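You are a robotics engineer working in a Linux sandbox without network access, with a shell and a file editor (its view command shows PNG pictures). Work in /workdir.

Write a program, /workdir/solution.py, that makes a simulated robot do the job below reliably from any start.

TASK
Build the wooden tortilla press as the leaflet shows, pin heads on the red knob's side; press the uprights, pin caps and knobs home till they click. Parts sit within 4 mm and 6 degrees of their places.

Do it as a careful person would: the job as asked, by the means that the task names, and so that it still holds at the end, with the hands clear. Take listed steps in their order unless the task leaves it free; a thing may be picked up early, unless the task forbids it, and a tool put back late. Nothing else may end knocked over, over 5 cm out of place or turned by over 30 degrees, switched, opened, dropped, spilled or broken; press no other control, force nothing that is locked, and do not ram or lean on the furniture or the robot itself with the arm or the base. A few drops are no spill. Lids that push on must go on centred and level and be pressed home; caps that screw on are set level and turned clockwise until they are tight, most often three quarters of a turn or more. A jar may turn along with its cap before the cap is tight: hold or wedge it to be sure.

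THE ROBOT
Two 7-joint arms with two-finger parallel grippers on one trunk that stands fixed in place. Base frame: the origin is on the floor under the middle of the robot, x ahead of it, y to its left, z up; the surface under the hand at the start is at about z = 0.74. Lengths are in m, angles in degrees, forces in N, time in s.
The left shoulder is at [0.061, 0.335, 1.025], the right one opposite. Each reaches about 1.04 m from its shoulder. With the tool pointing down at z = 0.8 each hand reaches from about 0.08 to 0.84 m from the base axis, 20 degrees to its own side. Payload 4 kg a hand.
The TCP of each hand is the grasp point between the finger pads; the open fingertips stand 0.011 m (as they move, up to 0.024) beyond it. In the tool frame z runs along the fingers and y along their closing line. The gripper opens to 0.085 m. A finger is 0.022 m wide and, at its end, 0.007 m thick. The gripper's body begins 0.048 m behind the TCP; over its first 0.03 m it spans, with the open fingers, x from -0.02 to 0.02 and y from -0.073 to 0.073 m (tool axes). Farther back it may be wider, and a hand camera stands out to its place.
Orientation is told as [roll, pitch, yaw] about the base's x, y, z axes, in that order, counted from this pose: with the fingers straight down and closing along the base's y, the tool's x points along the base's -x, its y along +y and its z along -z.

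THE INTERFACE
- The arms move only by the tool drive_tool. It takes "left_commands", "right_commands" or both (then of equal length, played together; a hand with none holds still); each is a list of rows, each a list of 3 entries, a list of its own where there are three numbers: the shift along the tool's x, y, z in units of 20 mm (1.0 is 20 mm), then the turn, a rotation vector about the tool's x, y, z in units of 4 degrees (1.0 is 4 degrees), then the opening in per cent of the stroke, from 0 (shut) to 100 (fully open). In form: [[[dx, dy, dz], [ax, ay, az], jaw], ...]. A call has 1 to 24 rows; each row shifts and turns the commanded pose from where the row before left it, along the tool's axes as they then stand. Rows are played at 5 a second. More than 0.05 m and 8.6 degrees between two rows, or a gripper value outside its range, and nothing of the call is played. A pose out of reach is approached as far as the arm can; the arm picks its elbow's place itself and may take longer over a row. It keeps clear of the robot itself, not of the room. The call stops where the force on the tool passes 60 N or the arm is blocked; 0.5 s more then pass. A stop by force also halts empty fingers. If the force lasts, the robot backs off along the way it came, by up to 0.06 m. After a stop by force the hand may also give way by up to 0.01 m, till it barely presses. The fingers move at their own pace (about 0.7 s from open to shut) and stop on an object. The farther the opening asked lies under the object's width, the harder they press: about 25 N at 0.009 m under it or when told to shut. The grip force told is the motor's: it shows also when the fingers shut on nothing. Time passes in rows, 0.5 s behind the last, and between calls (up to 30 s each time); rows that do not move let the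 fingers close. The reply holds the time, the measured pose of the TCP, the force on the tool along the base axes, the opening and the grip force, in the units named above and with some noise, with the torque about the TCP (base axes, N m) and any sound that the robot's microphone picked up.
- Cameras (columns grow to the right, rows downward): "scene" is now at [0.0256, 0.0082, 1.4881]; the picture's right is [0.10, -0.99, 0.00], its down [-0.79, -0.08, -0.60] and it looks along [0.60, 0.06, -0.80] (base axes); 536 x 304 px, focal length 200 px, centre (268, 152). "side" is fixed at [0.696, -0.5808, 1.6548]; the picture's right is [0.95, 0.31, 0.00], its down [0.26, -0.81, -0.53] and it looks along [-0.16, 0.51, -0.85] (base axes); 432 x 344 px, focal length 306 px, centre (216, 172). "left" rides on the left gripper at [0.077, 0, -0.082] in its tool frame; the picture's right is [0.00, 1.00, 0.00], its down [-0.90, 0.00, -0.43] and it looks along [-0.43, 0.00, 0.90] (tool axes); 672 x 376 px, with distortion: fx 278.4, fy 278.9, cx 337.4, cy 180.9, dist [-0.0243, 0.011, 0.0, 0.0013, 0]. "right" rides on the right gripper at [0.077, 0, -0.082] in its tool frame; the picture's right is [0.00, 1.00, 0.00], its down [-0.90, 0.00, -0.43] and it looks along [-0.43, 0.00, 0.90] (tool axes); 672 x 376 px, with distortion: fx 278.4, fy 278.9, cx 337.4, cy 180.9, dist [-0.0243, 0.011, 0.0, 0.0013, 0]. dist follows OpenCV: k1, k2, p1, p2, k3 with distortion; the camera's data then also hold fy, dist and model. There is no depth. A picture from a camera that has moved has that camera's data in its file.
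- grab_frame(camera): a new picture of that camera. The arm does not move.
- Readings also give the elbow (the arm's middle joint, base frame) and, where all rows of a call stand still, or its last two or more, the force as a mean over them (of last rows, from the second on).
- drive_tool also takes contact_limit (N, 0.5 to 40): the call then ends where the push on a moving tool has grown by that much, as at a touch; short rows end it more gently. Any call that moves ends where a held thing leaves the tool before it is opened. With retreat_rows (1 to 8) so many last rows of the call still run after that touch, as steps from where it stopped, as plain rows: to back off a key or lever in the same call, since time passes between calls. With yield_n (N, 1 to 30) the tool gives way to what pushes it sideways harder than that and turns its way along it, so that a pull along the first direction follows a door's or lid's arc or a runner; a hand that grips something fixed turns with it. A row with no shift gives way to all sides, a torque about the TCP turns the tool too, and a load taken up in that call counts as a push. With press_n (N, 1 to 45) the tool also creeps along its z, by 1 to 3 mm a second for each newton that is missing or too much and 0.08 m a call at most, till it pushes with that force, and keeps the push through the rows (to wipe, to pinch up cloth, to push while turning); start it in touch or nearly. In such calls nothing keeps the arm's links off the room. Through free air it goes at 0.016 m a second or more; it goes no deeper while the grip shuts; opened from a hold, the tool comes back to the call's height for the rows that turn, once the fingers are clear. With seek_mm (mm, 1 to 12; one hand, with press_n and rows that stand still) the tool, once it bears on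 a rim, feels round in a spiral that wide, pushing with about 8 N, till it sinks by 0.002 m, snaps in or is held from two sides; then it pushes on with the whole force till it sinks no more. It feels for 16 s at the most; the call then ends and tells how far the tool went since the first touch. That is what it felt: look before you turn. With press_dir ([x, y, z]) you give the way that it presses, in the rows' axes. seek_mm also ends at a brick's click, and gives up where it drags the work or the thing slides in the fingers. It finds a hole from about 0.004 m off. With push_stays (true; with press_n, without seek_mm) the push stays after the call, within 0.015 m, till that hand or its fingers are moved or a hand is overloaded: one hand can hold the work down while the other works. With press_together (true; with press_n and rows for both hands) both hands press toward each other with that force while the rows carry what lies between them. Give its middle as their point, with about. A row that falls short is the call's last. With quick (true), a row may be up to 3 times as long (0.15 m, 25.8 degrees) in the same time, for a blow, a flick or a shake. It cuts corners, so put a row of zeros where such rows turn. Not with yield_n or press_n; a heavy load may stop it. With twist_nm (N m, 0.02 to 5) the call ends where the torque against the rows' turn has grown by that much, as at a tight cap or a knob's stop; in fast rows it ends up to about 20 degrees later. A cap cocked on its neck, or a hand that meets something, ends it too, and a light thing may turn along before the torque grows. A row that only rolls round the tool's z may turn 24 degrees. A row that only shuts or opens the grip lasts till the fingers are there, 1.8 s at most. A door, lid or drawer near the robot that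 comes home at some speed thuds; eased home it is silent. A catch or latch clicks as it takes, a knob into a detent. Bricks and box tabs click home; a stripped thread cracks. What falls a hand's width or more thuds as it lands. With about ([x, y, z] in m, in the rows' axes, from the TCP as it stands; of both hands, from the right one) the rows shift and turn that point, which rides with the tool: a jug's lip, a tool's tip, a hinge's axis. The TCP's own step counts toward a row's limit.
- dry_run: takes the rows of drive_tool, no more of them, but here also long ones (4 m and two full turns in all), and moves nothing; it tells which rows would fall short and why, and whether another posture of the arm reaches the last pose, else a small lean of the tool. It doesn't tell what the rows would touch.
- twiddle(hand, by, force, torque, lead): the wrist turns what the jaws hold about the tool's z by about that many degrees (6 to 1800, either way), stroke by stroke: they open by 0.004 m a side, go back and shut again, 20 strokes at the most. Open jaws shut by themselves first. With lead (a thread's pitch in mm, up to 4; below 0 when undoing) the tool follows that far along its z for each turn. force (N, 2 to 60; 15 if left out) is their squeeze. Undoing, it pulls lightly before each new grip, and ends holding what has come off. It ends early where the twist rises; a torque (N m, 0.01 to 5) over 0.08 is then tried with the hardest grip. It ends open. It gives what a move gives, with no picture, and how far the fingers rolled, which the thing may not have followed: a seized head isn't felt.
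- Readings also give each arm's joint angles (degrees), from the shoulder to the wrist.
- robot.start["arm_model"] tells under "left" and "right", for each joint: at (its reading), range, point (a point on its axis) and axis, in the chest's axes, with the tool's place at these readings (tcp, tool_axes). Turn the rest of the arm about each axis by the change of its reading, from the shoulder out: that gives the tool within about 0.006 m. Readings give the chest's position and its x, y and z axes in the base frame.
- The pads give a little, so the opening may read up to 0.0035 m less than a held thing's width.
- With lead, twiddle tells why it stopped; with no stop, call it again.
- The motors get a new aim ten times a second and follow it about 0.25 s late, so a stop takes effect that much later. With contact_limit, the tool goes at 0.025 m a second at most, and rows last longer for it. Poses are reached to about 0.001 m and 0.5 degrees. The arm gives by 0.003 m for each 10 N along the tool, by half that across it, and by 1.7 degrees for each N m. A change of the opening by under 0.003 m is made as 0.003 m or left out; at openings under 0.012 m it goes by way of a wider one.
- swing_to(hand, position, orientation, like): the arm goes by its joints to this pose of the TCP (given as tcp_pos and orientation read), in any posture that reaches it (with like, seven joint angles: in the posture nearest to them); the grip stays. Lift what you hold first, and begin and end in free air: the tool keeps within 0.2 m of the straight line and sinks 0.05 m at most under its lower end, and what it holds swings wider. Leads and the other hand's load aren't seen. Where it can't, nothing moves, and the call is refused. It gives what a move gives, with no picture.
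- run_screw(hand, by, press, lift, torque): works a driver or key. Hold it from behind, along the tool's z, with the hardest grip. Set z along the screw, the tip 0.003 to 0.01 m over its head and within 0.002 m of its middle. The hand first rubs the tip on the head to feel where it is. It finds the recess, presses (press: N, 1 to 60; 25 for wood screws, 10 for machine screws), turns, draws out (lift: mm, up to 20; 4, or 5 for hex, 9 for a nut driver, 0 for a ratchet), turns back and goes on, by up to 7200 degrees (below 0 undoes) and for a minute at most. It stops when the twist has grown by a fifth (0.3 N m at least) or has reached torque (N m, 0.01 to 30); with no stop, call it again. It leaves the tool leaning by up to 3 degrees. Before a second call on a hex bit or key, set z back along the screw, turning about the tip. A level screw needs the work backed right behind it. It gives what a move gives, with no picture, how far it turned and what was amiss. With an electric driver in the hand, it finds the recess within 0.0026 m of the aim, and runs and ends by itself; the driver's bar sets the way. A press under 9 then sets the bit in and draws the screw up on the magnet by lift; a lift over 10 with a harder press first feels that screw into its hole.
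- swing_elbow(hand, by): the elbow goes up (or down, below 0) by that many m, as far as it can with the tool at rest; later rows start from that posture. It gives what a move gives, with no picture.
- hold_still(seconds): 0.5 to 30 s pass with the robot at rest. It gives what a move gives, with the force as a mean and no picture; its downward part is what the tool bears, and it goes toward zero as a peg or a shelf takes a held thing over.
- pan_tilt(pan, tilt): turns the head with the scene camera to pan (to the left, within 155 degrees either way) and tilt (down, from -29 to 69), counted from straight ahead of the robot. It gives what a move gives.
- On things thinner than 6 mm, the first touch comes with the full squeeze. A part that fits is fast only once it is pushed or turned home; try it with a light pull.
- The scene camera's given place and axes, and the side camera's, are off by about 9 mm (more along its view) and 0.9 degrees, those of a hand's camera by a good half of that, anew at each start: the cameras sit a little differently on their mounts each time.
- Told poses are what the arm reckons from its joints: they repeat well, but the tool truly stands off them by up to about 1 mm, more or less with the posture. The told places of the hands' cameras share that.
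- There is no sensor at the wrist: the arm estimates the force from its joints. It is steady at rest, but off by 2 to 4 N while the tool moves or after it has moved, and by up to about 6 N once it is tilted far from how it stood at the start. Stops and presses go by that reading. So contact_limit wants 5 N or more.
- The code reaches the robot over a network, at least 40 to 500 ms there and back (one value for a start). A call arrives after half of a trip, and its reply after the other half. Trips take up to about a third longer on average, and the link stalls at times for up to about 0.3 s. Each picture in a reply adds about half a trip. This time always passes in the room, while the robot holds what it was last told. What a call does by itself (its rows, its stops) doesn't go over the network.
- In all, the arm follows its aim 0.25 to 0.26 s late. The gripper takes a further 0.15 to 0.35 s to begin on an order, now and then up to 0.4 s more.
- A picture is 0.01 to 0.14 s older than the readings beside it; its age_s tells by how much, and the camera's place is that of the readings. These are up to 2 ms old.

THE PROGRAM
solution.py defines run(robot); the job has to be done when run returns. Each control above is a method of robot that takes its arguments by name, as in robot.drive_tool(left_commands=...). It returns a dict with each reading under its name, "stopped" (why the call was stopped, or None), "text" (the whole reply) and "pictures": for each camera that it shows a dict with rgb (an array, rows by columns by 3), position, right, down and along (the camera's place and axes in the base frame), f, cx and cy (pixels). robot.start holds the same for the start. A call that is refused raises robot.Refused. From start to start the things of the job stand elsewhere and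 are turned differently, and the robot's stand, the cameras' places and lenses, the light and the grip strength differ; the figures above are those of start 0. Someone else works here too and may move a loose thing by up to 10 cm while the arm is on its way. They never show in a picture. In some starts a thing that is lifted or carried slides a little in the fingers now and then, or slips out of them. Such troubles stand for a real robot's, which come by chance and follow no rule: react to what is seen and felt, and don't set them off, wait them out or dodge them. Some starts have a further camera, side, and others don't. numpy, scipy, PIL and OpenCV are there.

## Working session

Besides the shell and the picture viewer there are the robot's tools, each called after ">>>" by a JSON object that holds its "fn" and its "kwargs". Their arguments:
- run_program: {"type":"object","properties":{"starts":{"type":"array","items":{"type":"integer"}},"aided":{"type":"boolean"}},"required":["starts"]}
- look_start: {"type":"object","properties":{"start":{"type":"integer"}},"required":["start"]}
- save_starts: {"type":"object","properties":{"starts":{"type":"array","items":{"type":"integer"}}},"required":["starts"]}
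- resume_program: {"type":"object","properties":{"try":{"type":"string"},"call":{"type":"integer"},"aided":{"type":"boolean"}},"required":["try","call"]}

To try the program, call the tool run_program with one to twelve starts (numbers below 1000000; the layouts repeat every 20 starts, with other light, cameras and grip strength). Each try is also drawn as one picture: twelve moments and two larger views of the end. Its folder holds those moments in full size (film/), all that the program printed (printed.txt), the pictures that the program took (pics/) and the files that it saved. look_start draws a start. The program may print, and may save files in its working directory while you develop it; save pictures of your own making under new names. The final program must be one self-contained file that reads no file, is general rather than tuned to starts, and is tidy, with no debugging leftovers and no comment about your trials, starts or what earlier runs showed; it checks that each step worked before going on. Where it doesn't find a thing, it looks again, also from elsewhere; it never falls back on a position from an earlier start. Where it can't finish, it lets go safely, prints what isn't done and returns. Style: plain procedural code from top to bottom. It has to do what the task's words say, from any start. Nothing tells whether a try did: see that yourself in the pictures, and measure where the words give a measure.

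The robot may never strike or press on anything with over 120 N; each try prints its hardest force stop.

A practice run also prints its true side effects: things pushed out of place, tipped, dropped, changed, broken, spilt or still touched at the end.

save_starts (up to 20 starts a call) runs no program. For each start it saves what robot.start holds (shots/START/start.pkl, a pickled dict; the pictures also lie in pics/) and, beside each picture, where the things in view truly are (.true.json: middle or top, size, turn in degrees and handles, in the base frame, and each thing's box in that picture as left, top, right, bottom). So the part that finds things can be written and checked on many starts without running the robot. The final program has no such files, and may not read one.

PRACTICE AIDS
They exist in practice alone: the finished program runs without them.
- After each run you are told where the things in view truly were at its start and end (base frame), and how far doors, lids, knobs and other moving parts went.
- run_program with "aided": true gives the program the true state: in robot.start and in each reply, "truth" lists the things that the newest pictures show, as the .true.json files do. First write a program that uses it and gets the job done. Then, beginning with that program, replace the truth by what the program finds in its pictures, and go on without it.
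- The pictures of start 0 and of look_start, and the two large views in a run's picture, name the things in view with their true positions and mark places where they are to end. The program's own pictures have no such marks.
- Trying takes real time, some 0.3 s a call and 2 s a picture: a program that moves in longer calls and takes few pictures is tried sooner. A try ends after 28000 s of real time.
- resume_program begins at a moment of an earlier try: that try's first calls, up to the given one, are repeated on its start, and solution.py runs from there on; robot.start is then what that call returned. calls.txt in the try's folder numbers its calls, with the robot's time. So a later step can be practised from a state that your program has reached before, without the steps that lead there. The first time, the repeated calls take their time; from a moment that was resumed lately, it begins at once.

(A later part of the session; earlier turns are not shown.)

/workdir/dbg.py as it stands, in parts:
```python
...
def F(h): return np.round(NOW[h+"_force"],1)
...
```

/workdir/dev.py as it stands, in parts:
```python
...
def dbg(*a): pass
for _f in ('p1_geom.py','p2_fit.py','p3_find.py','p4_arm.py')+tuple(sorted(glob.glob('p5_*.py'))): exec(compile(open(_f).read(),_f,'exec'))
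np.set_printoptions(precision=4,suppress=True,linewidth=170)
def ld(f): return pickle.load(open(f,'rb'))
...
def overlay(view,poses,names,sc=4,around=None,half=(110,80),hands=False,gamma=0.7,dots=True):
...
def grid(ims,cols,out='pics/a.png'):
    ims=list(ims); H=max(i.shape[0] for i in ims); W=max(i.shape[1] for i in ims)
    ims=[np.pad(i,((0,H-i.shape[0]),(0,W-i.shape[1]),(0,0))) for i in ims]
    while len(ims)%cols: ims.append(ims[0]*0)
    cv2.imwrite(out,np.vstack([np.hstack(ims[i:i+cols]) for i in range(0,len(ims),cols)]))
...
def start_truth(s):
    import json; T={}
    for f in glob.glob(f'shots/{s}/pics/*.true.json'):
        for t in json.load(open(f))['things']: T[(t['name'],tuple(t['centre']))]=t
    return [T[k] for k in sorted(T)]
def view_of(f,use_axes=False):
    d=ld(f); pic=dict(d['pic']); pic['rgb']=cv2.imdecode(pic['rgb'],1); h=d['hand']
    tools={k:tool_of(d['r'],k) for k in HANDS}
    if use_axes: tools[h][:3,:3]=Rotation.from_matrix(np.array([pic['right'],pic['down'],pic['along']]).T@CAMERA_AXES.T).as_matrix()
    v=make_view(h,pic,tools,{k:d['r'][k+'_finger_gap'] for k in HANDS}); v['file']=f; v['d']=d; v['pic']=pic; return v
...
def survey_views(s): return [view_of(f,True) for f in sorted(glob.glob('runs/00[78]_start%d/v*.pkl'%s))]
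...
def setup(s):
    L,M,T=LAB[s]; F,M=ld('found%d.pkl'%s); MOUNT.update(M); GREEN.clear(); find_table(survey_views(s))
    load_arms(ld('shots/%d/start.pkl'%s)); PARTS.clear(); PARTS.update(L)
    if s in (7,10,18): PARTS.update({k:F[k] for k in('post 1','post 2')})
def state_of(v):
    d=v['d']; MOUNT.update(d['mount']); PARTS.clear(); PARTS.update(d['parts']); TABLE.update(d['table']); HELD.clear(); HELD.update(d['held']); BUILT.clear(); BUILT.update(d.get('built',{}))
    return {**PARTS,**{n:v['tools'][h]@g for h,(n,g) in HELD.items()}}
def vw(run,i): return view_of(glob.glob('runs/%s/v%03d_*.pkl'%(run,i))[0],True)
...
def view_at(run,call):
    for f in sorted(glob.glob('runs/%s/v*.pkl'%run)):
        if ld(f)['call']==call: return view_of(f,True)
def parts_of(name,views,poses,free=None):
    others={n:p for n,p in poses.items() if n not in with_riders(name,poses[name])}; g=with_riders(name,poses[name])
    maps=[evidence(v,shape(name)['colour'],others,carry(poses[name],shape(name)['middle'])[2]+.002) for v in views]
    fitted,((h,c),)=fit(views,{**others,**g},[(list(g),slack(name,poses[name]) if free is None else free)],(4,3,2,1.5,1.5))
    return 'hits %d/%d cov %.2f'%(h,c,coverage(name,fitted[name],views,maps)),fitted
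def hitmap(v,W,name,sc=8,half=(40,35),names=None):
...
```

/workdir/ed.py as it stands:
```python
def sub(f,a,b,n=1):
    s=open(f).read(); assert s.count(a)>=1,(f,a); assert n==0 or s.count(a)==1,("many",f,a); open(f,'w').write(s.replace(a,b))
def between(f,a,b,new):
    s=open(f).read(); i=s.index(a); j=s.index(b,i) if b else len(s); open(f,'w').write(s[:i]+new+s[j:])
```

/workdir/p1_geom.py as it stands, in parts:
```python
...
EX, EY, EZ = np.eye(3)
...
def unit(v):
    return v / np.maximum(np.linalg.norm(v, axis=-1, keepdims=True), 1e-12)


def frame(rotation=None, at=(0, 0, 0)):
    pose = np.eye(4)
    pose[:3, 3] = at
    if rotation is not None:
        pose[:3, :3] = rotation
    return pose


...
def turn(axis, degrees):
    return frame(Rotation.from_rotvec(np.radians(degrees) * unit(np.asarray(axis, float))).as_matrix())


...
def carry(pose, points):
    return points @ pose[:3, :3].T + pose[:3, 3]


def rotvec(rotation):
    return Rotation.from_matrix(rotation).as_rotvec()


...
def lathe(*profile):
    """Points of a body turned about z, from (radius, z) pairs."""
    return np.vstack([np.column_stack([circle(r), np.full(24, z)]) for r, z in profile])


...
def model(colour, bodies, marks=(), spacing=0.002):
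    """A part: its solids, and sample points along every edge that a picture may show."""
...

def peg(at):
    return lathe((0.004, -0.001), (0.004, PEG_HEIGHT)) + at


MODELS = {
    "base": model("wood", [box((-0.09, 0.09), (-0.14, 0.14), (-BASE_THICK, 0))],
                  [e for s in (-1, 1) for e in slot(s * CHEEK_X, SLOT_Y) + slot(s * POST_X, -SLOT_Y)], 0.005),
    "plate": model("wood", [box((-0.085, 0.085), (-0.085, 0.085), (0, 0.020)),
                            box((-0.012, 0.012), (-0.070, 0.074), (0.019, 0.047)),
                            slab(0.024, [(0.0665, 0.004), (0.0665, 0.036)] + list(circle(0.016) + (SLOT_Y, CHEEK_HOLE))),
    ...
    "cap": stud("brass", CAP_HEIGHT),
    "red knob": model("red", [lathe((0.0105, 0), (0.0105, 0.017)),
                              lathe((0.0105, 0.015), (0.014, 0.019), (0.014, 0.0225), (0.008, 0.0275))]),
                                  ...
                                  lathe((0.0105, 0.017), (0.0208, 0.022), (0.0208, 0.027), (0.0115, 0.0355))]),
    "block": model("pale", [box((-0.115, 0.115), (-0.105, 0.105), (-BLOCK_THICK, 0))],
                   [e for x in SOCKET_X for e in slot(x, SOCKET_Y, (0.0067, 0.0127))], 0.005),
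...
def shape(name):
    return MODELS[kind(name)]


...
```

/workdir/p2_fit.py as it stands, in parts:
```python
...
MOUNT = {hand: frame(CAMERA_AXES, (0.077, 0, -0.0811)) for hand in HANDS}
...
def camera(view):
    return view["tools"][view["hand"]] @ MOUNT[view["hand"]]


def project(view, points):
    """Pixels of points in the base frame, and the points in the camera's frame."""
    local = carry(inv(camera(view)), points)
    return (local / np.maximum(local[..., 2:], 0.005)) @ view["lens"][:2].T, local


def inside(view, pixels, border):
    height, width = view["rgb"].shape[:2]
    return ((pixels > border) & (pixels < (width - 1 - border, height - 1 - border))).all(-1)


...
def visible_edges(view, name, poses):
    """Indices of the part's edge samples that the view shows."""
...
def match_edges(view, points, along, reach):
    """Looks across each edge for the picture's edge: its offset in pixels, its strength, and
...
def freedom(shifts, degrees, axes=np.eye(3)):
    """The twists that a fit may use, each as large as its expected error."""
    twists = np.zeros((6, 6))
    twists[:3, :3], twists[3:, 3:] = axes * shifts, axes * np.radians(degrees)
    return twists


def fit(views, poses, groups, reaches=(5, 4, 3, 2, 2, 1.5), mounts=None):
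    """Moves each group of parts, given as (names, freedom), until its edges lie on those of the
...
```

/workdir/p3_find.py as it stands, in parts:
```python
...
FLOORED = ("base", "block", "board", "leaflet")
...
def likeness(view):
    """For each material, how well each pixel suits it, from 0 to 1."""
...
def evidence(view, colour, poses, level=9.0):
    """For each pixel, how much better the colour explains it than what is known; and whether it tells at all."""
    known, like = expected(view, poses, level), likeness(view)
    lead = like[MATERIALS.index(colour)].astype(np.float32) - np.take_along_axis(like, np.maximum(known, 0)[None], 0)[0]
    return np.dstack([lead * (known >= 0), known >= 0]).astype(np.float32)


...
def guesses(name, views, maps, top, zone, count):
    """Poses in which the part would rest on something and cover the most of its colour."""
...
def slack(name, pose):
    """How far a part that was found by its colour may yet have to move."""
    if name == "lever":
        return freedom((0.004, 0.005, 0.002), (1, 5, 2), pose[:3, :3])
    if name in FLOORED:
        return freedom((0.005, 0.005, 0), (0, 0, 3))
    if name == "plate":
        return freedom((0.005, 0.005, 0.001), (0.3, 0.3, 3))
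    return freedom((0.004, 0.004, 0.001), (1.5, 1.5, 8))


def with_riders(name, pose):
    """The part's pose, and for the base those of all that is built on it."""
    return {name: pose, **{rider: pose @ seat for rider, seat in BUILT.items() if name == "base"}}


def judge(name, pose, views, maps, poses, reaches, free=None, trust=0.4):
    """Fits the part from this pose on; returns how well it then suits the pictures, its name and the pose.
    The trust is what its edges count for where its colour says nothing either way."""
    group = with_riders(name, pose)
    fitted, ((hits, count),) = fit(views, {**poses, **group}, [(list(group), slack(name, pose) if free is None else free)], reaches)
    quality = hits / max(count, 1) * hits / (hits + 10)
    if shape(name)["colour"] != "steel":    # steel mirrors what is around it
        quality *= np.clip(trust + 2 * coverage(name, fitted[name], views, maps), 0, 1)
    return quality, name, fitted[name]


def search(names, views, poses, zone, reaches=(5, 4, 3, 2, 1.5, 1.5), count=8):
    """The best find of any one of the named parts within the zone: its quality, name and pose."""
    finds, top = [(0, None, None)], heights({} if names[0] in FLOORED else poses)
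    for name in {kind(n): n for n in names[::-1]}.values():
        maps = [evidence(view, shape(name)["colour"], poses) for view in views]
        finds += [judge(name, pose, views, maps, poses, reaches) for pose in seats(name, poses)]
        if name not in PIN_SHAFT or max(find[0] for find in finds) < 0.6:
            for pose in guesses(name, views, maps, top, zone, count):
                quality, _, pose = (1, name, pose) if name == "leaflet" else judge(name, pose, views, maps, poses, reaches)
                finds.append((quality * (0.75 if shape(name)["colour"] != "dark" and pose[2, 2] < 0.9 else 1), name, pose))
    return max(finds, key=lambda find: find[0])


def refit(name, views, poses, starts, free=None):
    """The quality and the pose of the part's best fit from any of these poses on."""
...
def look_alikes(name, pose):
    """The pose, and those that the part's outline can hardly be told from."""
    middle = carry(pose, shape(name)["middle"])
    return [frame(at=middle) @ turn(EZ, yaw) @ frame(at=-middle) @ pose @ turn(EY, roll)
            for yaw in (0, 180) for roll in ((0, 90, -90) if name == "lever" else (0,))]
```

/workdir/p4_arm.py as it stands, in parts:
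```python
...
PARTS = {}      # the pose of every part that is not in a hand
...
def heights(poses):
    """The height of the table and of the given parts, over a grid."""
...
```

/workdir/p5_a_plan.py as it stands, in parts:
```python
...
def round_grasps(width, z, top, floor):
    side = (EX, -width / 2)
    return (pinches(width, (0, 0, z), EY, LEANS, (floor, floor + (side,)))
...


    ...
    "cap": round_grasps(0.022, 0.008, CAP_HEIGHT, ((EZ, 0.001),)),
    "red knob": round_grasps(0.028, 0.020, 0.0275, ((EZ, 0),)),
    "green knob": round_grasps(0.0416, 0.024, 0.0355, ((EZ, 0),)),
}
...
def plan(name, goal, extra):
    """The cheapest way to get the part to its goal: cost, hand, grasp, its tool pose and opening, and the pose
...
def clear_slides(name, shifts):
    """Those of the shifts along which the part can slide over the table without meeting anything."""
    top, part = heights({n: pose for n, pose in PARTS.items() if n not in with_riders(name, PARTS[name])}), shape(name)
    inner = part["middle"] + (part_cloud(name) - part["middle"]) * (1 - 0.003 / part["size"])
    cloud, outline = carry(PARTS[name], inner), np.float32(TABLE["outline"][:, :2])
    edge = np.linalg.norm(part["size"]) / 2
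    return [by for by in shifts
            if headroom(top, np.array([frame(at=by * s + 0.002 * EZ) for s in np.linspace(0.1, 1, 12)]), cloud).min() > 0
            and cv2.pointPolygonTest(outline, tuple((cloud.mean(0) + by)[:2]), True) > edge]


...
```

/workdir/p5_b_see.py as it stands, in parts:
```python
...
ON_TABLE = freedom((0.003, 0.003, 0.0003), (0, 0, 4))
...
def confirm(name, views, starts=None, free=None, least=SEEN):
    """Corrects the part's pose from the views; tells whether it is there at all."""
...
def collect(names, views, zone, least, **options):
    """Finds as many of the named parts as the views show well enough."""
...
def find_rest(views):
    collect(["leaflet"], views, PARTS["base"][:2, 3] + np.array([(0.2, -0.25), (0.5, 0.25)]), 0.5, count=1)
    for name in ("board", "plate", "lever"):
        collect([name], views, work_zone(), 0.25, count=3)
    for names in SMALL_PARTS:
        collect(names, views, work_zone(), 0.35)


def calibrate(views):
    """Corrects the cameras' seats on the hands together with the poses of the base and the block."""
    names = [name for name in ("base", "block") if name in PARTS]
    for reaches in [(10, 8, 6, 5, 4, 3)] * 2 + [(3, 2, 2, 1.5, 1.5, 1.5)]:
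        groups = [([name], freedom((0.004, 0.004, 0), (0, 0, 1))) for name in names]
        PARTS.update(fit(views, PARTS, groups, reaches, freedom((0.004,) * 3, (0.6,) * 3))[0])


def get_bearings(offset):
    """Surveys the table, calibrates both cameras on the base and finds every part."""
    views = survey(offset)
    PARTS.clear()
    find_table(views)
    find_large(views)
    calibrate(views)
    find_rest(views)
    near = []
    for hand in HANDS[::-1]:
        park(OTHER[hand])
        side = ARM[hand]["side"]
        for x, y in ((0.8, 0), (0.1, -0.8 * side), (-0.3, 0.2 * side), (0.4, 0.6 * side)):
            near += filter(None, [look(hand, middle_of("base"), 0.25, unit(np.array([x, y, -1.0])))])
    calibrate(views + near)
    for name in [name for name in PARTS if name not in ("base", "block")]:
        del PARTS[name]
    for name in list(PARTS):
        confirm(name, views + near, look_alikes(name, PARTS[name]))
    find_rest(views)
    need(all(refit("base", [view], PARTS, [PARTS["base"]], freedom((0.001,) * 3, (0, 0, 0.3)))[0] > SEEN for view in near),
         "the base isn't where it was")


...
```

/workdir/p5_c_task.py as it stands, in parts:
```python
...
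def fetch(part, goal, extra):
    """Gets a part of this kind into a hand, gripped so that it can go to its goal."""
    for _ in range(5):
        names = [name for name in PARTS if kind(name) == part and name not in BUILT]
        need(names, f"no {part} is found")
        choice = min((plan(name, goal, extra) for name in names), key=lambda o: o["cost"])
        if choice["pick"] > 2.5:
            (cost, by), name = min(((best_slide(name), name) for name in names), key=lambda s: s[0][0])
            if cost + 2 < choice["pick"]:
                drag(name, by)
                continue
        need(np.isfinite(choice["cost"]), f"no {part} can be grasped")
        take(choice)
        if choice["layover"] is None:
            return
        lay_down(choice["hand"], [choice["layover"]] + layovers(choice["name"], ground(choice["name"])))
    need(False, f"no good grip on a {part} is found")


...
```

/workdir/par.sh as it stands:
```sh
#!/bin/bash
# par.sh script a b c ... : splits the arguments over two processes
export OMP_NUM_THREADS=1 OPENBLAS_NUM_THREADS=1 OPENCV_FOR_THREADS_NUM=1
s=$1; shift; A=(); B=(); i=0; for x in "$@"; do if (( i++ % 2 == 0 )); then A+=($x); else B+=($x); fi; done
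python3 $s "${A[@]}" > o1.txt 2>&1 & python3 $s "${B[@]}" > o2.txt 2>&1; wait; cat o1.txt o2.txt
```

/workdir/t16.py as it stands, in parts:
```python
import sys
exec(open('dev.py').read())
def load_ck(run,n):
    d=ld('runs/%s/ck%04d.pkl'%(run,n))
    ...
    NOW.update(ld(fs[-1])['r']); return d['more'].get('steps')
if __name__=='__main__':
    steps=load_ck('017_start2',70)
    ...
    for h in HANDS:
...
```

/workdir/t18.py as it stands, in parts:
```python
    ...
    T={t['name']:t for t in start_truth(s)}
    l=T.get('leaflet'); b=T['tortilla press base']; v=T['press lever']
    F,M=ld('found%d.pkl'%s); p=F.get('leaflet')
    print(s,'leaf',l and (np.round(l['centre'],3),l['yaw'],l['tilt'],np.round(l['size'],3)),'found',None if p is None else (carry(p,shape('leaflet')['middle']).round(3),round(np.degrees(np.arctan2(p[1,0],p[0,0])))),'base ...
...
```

View /workdir/pics/a.png

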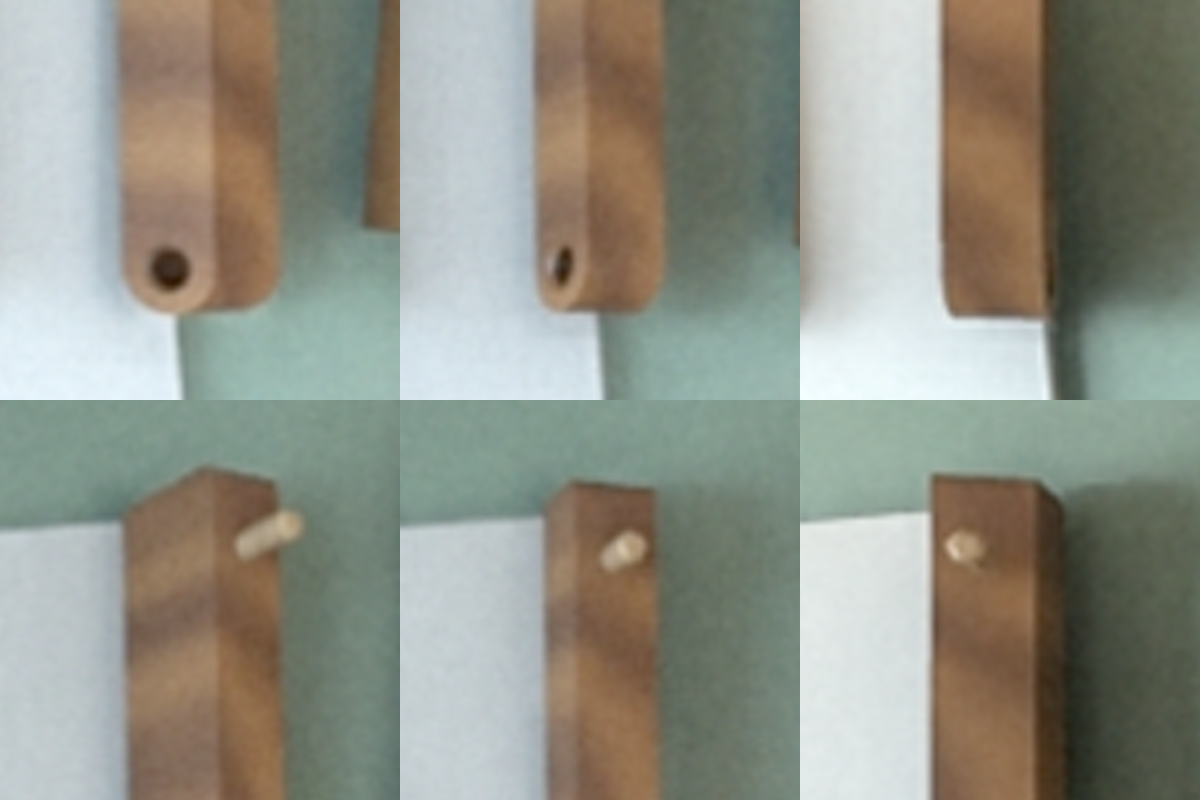

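```bash
cd /workdir; cat > e.py <<'E'
from ed import *
between('p3_find.py','def look_alikes',None,'''def look_alikes(name, pose):
    """The pose, and those that the part's outline can hardly be told from."""
    middle = shape(name)["middle"] * (1, 1, 0)
    return [pose @ frame(at=middle) @ turn(EZ, yaw) @ frame(at=-middle) @ turn(EY, roll)
            for yaw in (0, 180) for roll in ((0, 90, -90) if name == "lever" else (0,))]
''')
E
python3 e.py; cat > t19.py <<'E'
exec(open('t16.py').read().split("if __name__")[0])
for s in map(int,sys.argv[1:]):
    setup(s); views=survey_views(s); F,M=ld('found%d.pkl'%s); W=dict(F)
    out=[]
    for st in look_alikes('lever',F['lever']):
        q,p=refit('lever',views,W,[st]); out.append(round(q,2))
    T={t['name']:t for t in start_truth(s)}; l=T.get('leaflet')
    others={n:p for n,p in W.items() if n!='leaflet'}
    maps=[evidence(v,'white',others) for v in views]; res=[]
    for g in guesses('leaflet',views,maps,heights({}),W['base'][:2,3]+np.array([(0.2,-0.25),(0.5,0.25)]),3):
        fitted,((h,c),)=fit(views,{**others,'leaflet':g},[(['leaflet'],freedom((.02,.02,0),(0,0,10)))],(14,12,10,8,6,4,3,2))
        p=fitted['leaflet']; res.append((int(h),int(c),list(carry(p,shape('leaflet')['middle'])[:2].round(3)),round(np.degrees(np.arctan2(p[1,0],p[0,0])))))
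    print(s,out,'yaw %d/%d'%(np.degrees(np.arctan2(F['lever'][1,0],F['lever'][0,0])),T['press lever']['yaw']),'|',l and (l['centre'][:2],l['yaw']),str(sorted(res)[::-1][:3]).replace('np.float64',''))
E
./par.sh t19.py $(seq 0 19)
```

```text
0 [np.float64(0.71), np.float64(0.85), np.float64(0.77), np.float64(0.73), np.float64(0.96), np.float64(0.96)] yaw -88/-92 | None [(96, 106, [(0.931), (0.007)], -96), (94, 106, [(0.931), (0.008)], -96), (20, 134, [(0.905), (0.005)], -105)]
2 [np.float64(0.76), np.float64(0.91), np.float64(0.91), np.float64(0.7), np.float64(0.85), np.float64(0.79)] yaw -83/-90 | None [(24, 78, [(0.891), (-0.096)], -110), (15, 115, [(0.892), (-0.085)], -71), (15, 78, [(0.878), (-0.093)], -107)]
4 [np.float64(0.67), np.float64(0.94), np.float64(0.95), np.float64(0.65), np.float64(0.86), np.float64(0.77)] yaw 85/-89 | ([0.916, 0.031], -87.0) [(102, 116, [(0.918), (0.031)], -87), (97, 116, [(0.918), (0.031)], -87), (67, 118, [(0.916), (0.067)], -87)]
6 [np.float64(0.72), np.float64(0.93), np.float64(0.92), np.float64(0.68), np.float64(0.87), np.float64(0.78)] yaw 90/-90 | None [(43, 48, [(0.99), (0.065)], -102), (41, 44, [(0.993), (0.08)], -101), (38, 55, [(0.985), (0.04)], -101)]
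8 [np.float64(0.71), np.float64(0.93), np.float64(0.93), np.float64(0.67), np.float64(0.84), np.float64(0.78)] yaw 79/-88 | None [(168, 184, [(0.852), (0.118)], -82), (155, 192, [(0.853), (0.107)], -82), (126, 183, [(0.847), (0.151)], -82)]
10 [np.float64(0.72), np.float64(0.91), np.float64(0.91), np.float64(0.68), np.float64(0.85), np.float64(0.8)] yaw -86/-80 | ([0.854, 0.113], -78.0) [(131, 181, [(0.859), (0.117)], -78), (113, 176, [(0.861), (0.108)], -78), (96, 185, [(0.854), (0.139)], -78)]
12 [np.float64(0.67), np.float64(0.86), np.float64(0.87), np.float64(0.63), np.float64(0.78), np.float64(0.83)] yaw 175/-84 | None [(140, 158, [(0.89), (0.124)], -80), (118, 156, [(0.884), (0.156)], -81), (115, 157, [(0.882), (0.167)], -80)]
14 [np.float64(0.7), np.float64(0.86), np.float64(0.87), np.float64(0.68), np.float64(0.79), np.float64(0.76)] yaw 87/-92 | ([0.792, 0.02], -99.0) [(124, 281, [(0.801), (0.02)], -100), (72, 303, [(0.794), (-0.023)], -99), (46, 219, [(0.825), (-0.021)], -89)]
16 [np.float64(0.74), np.float64(0.94), np.float64(0.93), np.float64(0.72), np.float64(0.8), np.float64(0.88)] yaw -46/-83 | None [(91, 103, [(0.94), (-0.023)], -86), (79, 102, [(0.938), (0.011)], -86), (75, 89, [(0.941), (-0.034)], -86)]
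18 [np.float64(0.62), np.float64(0.94), np.float64(0.93), np.float64(0.61), np.float64(0.78), np.float64(0.82)] yaw -99/-90 | ([0.841, 0.007], -105.0) [(188, 215, [(0.84), (0.008)], -105), (147, 215, [(0.848), (0.04)], -105), (143, 233, [(0.835), (-0.01)], -105)]
1 [np.float64(0.74), np.float64(0.9), np.float64(0.9), np.float64(0.73), np.float64(0.87), np.float64(0.79)] yaw 103/-88 | None [(19, 87, [(0.932), (0.186)], -124), (9, 68, [(0.946), (0.067)], -70), (6, 74, [(0.919), (0.096)], -67)]
3 [np.float64(0.65), np.float64(0.98), np.float64(0.96), np.float64(0.67), np.float64(0.78), np.float64(0.82)] yaw -76/-84 | ([0.822, -0.054], -89.0) [(171, 213, [(0.824), (-0.053)], -89), (134, 210, [(0.825), (-0.064)], -88), (105, 212, [(0.824), (-0.026)], -89)]
5 [np.float64(0.69), np.float64(0.9), np.float64(0.88), np.float64(0.64), np.float64(0.83), np.float64(0.77)] yaw -77/-95 | ([0.829, 0.061], -98.0) [(128, 198, [(0.839), (0.064)], -97), (127, 198, [(0.839), (0.064)], -97), (82, 184, [(0.843), (0.096)], -97)]
7 [np.float64(0.67), np.float64(0.91), np.float64(0.92), np.float64(0.61), np.float64(0.83), np.float64(0.8)] yaw 85/-90 | ([0.823, 0.014], -89.0) [(191, 213, [(0.826), (0.012)], -89), (152, 211, [(0.826), (0.001)], -89), (129, 211, [(0.826), (0.026)], -89)]
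9 [np.float64(0.83), np.float64(0.94), np.float64(0.96), np.float64(0.81), np.float64(0.85), np.float64(0.77)] yaw 78/-89 | ([0.741, 0.211], -88.0) [(231, 393, [(0.742), (0.215)], -88), (128, 394, [(0.743), (0.195)], -88), (116, 390, [(0.743), (0.231)], -87)]
11 [np.float64(0.8), np.float64(0.88), np.float64(0.86), np.float64(0.74), np.float64(0.8), np.float64(0.77)] yaw 85/-90 | ([0.784, 0.09], -98.0) [(249, 293, [(0.786), (0.088)], -98), (186, 293, [(0.79), (0.112)], -98), (64, 253, [(0.816), (0.091)], -88)]
13 [np.float64(0.7), np.float64(0.92), np.float64(0.89), np.float64(0.66), np.float64(0.82), np.float64(0.84)] yaw -71/-76 | ([0.797, 0.079], -88.0) [(249, 349, [(0.798), (0.074)], -88), (146, 342, [(0.799), (0.06)], -88), (102, 291, [(0.811), (0.073)], -90)]
15 [np.float64(0.32), np.float64(0.5), np.float64(0.56), np.float64(0.37), np.float64(0.61), np.float64(0.63)] yaw -79/-90 | None [(101, 165, [(0.898), (0.011)], -97), (83, 154, [(0.903), (0.027)], -96), (61, 150, [(0.905), (0.042)], -95)]
17 [np.float64(0.75), np.float64(0.9), np.float64(0.91), np.float64(0.74), np.float64(0.88), np.float64(0.82)] yaw 94/-91 | None [(34, 34, [(0.995), (0.195)], -74), (30, 43, [(0.978), (0.252)], -74), (29, 46, [(0.969), (0.282)], -74)]
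19 [np.float64(0.71), np.float64(0.86), np.float64(0.88), np.float64(0.67), np.float64(0.8), np.float64(0.72)] yaw -151/-84 | None [(115, 120, [(0.931), (0.064)], -79), (115, 120, [(0.931), (0.064)], -79), (84, 113, [(0.94), (0.022)], -79)]
```

```bash
cd /workdir; cat > e.py <<'E'
from ed import *
sub('p3_find.py','''                quality, _, pose = (1, name, pose) if name == "leaflet" else judge(name, pose, views, maps, poses, reaches)
''','''                quality, _, pose = judge(name, pose, views, maps, poses, reaches)
''')
sub('p3_find.py','''    if name in FLOORED:
        return freedom((0.005, 0.005, 0), (0, 0, 3))''','''    if name in FLOORED:
        return freedom((0.005, 0.005, 0), (0, 0, 3)) * (4 if name == "leaflet" else 1)''')
sub('p3_find.py','''    if shape(name)["colour"] != "steel":    # steel mirrors what is around it''','''    if name != "leaflet" and shape(name)["colour"] != "steel":    # the leaflet is printed, and steel mirrors what is around it''')
sub('p5_b_see.py','''    collect(["leaflet"], views, PARTS["base"][:2, 3] + np.array([(0.2, -0.25), (0.5, 0.25)]), 0.5, count=1)
    for name in ("board"''','''    for name in ("board"''')
sub('p5_b_see.py','''def calibrate(views):''','''def find_leaflet(views):
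    """It stands behind the base, in the way of the arms."""
    zone = PARTS["base"][:2, 3] + np.array([(0.15, -0.25), (0.55, 0.25)])
    collect(["leaflet"], views, zone, 0.01, reaches=(14, 12, 10, 8, 6, 4, 3, 2), count=4)


def calibrate(views):''')
sub('p5_b_see.py','''    calibrate(views)
    find_rest(views)
    near''','''    calibrate(views)
    find_leaflet(views)
    find_rest(views)
    near''')
sub('p5_b_see.py','''        confirm(name, views + near, look_alikes(name, PARTS[name]))
    find_rest(views)''','''        confirm(name, views + near, look_alikes(name, PARTS[name]))
    find_leaflet(views + near)
    find_rest(views)''')
sub('p5_a_plan.py','''    top, part = heights({n: pose for n, pose in PARTS.items() if n not in with_riders(name, PARTS[name])}), shape(name)
''','''    top, part = heights({n: pose for n, pose in PARTS.items() if n not in (*with_riders(name, PARTS[name]), "leaflet")}), shape(name)
''')
sub('p5_c_task.py','''        choice = min((plan(name, goal, extra) for name in names), key=lambda o: o["cost"])
''','''        choice = min((plan(name, goal, extra) for name in names), key=lambda o: (o["cost"], o["pick"]))
''')
E
python3 e.py; cat > t20.py <<'E'
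exec(open('t16.py').read().split("if __name__")[0])
def dbg(*a): print('  ',*a)
for run in sys.argv[1:]:
    n=int(sorted(glob.glob('runs/%s/ck*'%run))[0][-8:-4]); load_ck(run,n)
    V=[vw(run,i) for i in range(14)]
    for k in list(PARTS):
        if k not in('base','block'): del PARTS[k]
    t=time.time(); find_leaflet(V); p=PARTS['leaflet']; print(carry(p,shape('leaflet')['middle']),np.degrees(np.arctan2(p[1,0],p[0,0])),time.time()-t)
    find_rest(V[:6]); print(np.degrees(rotvec(PARTS['lever'][:3,:3])))
    grid([overlay(V[i],PARTS,['leaflet','lever'],sc=0.9) for i in (1,4,6,10)],2,'pics/%s.png'%run[-1])
E
./par.sh t20.py 017_start2 017_start0 | grep -v -E "found (cheek|post|cap|long|short|red|green)"
```

```text
   found leaflet 0.6067413973703547
[ 0.9404 -0.0745  0.8725] -90.99050022469267 3.195497751235962
   found board 0.6393692132076271
   found plate 0.8256607116929451
   found lever 0.6646021455583855
   confirm lever 0.908715199976568 [238.7 179.9]
[ 11.4113  13.411  -88.7798]
   found leaflet 0.3248934848215871
[0.9301 0.0082 0.8725] -95.41055495446055 2.97985577583313
   found board 0.5547036288764504
   found plate 0.8273012034950815
   found lever 0.945540308747856
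   confirm lever 0.945540308747856 [0. 0.]
[ -0.3771  -0.3015 -91.9058]
```

```bash
cd /workdir; cat > t21.py <<'E'
exec(open('t16.py').read().split("if __name__")[0])
ims=[]
for call,n in ((616,'green knob'),(321,'red knob'),(562,'cap 2'),(667,'green knob'),(332,'red knob'),(587,'cap 2')):
    v=view_at('017_start0',call); W=state_of(v); likeness(v)
    s,f=parts_of(n,[v],W,ON_TABLE); print(call,n,s)
    big=call in(667,332,587)
    ims.append(hitmap(v,f,n,sc=3 if big else 5,half=(70,60) if big else (42,36)))
grid(ims,3)
E
python3 t21.py
```

```text
616 green knob hits 44/100 cov 0.34
321 red knob hits 37/53 cov 0.76
562 cap 2 hits 25/48 cov 0.72
667 green knob hits 37/56 cov 0.57
332 red knob hits 23/42 cov 0.67
587 cap 2 hits 29/40 cov 0.00
```

View /workdir/pics/a.png

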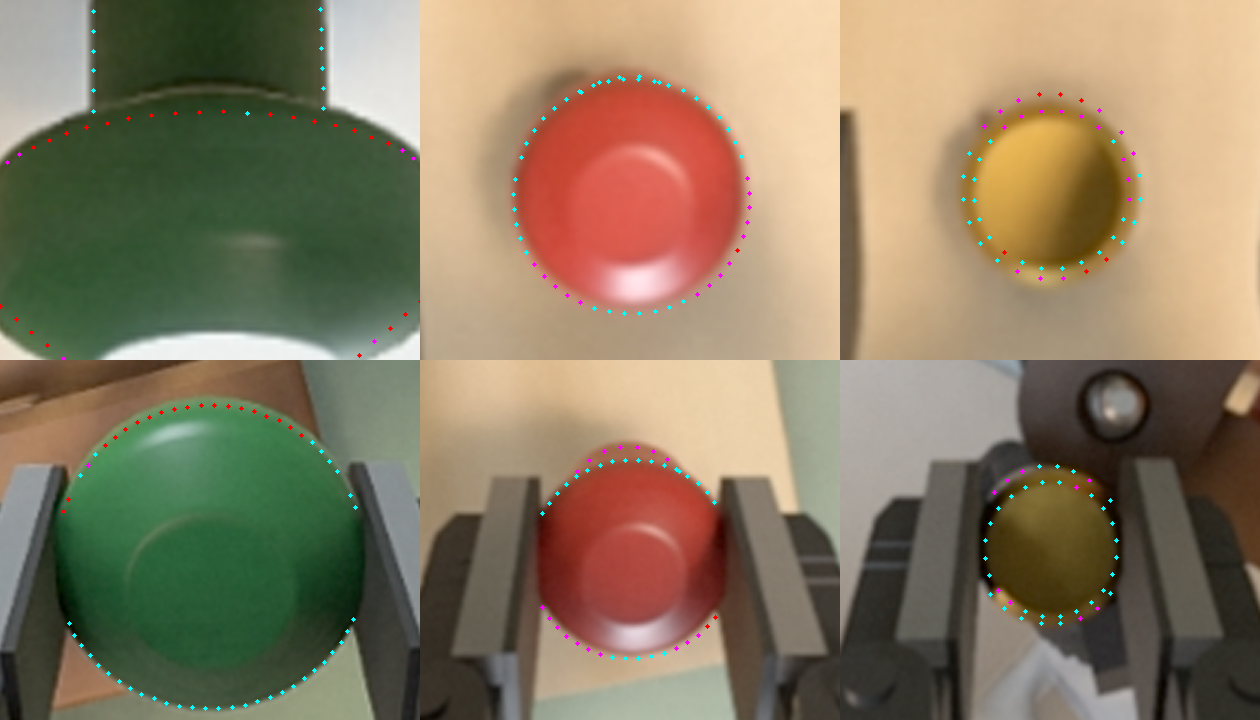

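```bash
cd /workdir; cat > t21.py <<'E'
exec(open('t16.py').read().split("if __name__")[0])
print([(t['name'],t['size']) for t in start_truth(0) if 'knob' in t['name'] or 'cap' in t['name']])
# views in which the knobs are large
for name in ('green knob','red knob'):
    out=[]
    for f in sorted(glob.glob('runs/017_start0/v*.pkl')):
        v=view_of(f,True); W=state_of(v)
        if name not in W: continue
        c=carry(W[name],shape(name)['middle']); px,l=project(v,c[None])
        if inside(v,px,20)[0] and 0.03<l[0,2]<0.17: out.append((int(f.split('/v')[1][:3]),round(l[0,2],3),int(np.degrees(np.arccos(unit(camera(v)[:3,3]-c)@W[name][:3,2]))),len(visible_edges(v,name,W))))
    print(name,str(out).replace('np.float64',''))
v=view_at('017_start0',616); W=state_of(v); grid([hitmap(v,W,'green knob',sc=6,half=(80,70))],1)
E
python3 t21.py
```

```text
[('large green knob', [0.042, 0.042, 0.036]), ('pin cap', [0.022, 0.022, 0.016]), ('pin cap', [0.022, 0.022, 0.016]), ('small red knob', [0.028, 0.028, 0.028])]
green knob [(46, (0.149), 20, 42), (47, (0.15), 19, 42), (85, (0.126), 65, 100), (92, (0.17), 15, 72), (93, (0.121), 22, 57), (94, (0.12), 22, 56), (95, (0.119), 21, 56), (96, (0.131), 19, 72)]
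red knob [(47, (0.123), 22, 40), (48, (0.124), 22, 41), (49, (0.124), 23, 41), (50, (0.142), 21, 58), (53, (0.16), 12, 48), (54, (0.136), 14, 48), (55, (0.133), 14, 48), (65, (0.166), 37, 70), (66, (0.168), 37, 70), (70, (0.152), 34, 68), (71, (0.162), 31, 68), (81, (0.134), 75, 61)]
```

View /workdir/pics/a.png

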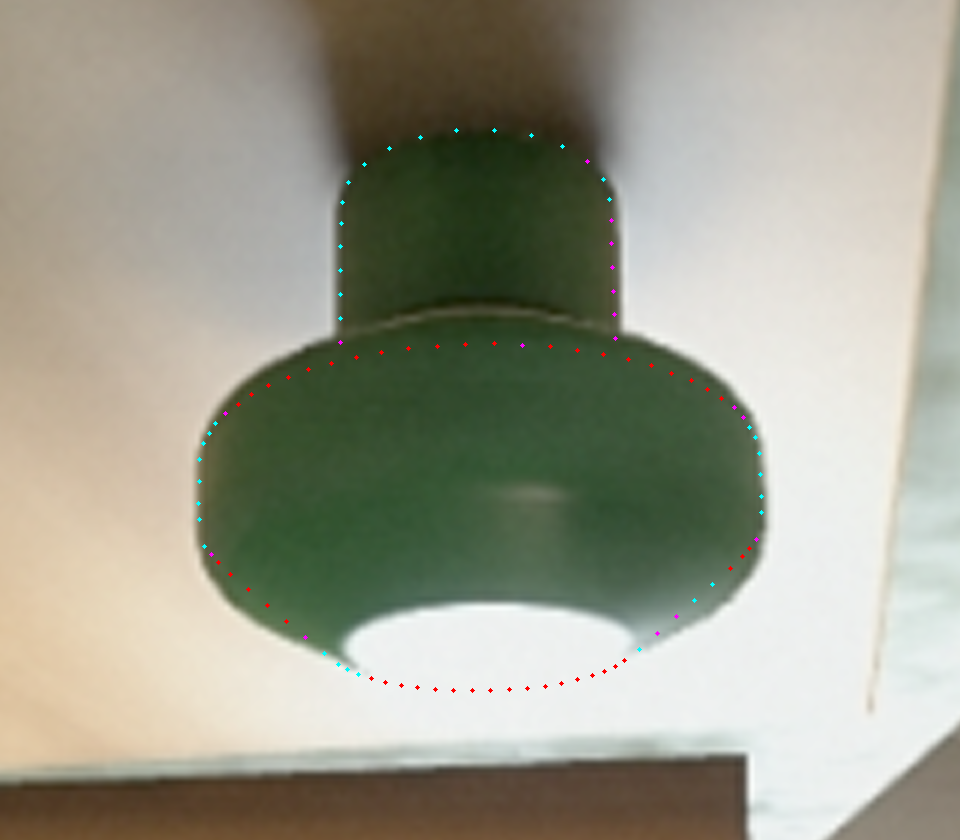

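```bash
cd /workdir; cat > t22.py <<'E'
exec(open('t16.py').read().split("if __name__")[0])
name={'g':'green knob','r':'red knob'}[sys.argv[1]]
ids={'g':(85,85,46,92,93,95,96),'r':(81,81,65,70,47,50,54,53)}[sys.argv[1]]
V=[]
for i in ids:
    v=vw('017_start0',i); W=state_of(v); V.append((v,W,dict(MOUNT),name not in PARTS))
H={'g':.0358,'r':.0278}[sys.argv[1]]
def make(p):
    rs,r1,z1,R,z2,z3,r4,z4,rt=p/1000
    MODELS[name]=model(MODELS[name]['colour'],[lathe((rs,0),(rs,z1+.001)),lathe((r1,z1),(R,z2),(R,z3),(r4,z4),(rt,H))])
def score(p,show=False):
    make(p); tot=[]; ims=[]
    for v,W,M,held in V:
        MOUNT.update(M)
        f,_=fit([v],W,[([name],freedom((.002,.002,.002 if held else .0005),(0,0,0)))],(5,3,2,1.5))
        i=visible_edges(v,name,f); off,st,_=match_edges(v,carry(f[name],shape(name)['at'][i]),shape(name)['along'][i]@f[name][:3,:3].T,4)
        tot.append(np.mean(np.where(st>0.03,np.minimum(np.abs(off),3),3)))
        if show: ims.append(hitmap(v,f,name,sc=2.5,half=(64,60)))
    if show: print(np.round(tot,2)); grid(ims,4,'pics/%s.png'%sys.argv[1])
    return np.mean(tot)
p={'g':np.array([10.7,17,17.5,21,22,27,18.5,31,11.5]),'r':np.array([10.5,11.5,15,14,18,22,12,25.5,8.])}[sys.argv[1]]
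best=score(p)
for step in (1,.5,.5,.25,.25):
    for k in range(len(p)):
        for s in (1,-1):
            while True:
                q=p.copy(); q[k]+=s*step*(.5 if k in(0,3) else 1)
                if not(q[2]<q[4]<q[5]<q[7]): break
                c=score(q)
                if c<best-1e-3: best,p=c,q
                else: break
print(name,p,best); score(p,True)
E
./par.sh t22.py g r; python3 -c "
import cv2,numpy as np; cv2.imwrite('pics/a.png',np.vstack([cv2.imread('pics/g.png'),cv2.imread('pics/r.png')]))"
```

```text
green knob [10.95 18.   17.5  21.   21.25 25.5  19.75 30.   10.5 ] 0.42101232719652326
[0.6  0.6  0.19 0.38 0.42 0.37 0.39]
red knob [11.   12.   14.5  14.   21.   22.   12.5  25.    9.75] 0.5456009052554444
[0.78 0.78 0.48 0.82 0.45 0.38 0.39 0.28]
```

View /workdir/pics/a.png

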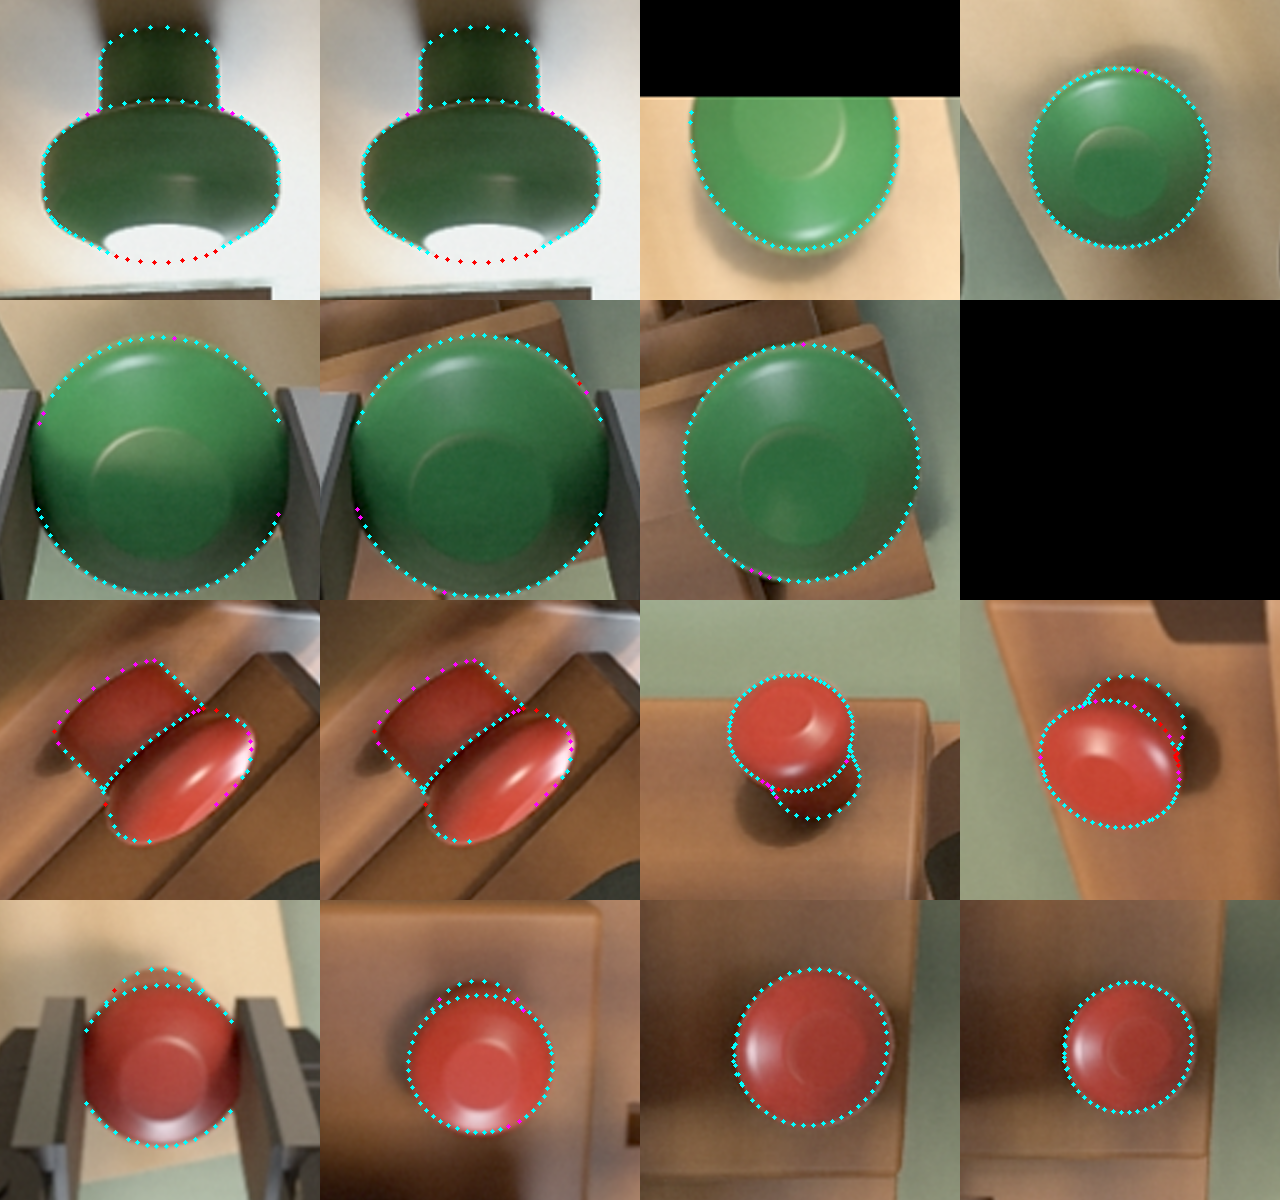

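```bash
cd /workdir; cat > e.py <<'E'
from ed import *
between('p1_geom.py','    "red knob": model(','    "block": model(','''    "red knob": knob("red", (0.0115, 0.015), (0.014, 0.020), (0.014, 0.022), (0.0125, 0.025), (0.0085, 0.0278)),
    "green knob": knob("green", (0.018, 0.0175), (0.021, 0.0212), (0.021, 0.0255), (0.0197, 0.030), (0.0105, 0.0358)),
''')
sub('p1_geom.py','''def peg(at):''','''def knob(colour, *head):
    return model(colour, [lathe((0.011, 0), (0.011, head[0][1] + 0.001)), lathe(*head)])


def peg(at):''')
sub('p5_a_plan.py','round_grasps(0.028, 0.020, 0.0275,','round_grasps(0.028, 0.021, 0.0278,')
sub('p5_a_plan.py','round_grasps(0.0416, 0.024, 0.0355,','round_grasps(0.042, 0.024, 0.0358,')
E
python3 e.py; python3 fake.py 10 -v 2>&1 | tail -25 & python3 fake.py 18 -v > o2.txt 2>&1; wait; tail -22 o2.txt
```

```text
    sight 0  
    sight 0  
    bring red knob 0.055 0.036 38
    sight 0  
    sight 0  
    sight 0  
    STEP 6 post
    take post 1 right cost 0.263 lean 0 1 open 0.032 False
    sight 0  
    sight 0  
    bring post 1 0.17 0.026 0
    sight 0  
    sight 0  
    sight 0  
    STEP 7 post
Trouble: no post can be grasped
    TROUBLE no post can be grasped
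    STEP 7 post
Trouble: no post can be grasped
    TROUBLE no post can be grasped
    STEP 7 post
Trouble: no post can be grasped
    TROUBLE no post can be grasped
Not done: post, lever, short pin, cap, green knob
  t=480 cpu=28 calls=262 swings=5/2 | rch:2.3L rch:0.6 rch:4.2L rch:0.7 lpl:0.6 rlo:1.6 lca:2.4 rre:0.2 rpo:0.3
    sight 0  
    sight 0  
    sight 0  
    STEP 6 post
    take post 1 right cost 0.216 lean 15 15 open 0.032 False
    sight 0  
    sight 0  
    bring post 1 0.099 0.026 15
    sight 0  
    sight 0  
    sight 0  
    STEP 7 post
Trouble: no post can be grasped
    TROUBLE no post can be grasped
    STEP 7 post
Trouble: no post can be grasped
    TROUBLE no post can be grasped
    STEP 7 post
Trouble: no post can be grasped
    TROUBLE no post can be grasped
Not done: post, lever, short pin, cap, green knob
  t=488 cpu=27 calls=273 swings=3/0 | DRAG lch:1.9L lch:0.8 DRAG rch:2.3L rch:0.9 rpl:0.6 rlo:1.4 lca:2.9 rre:0.2 rpo:0.2
```

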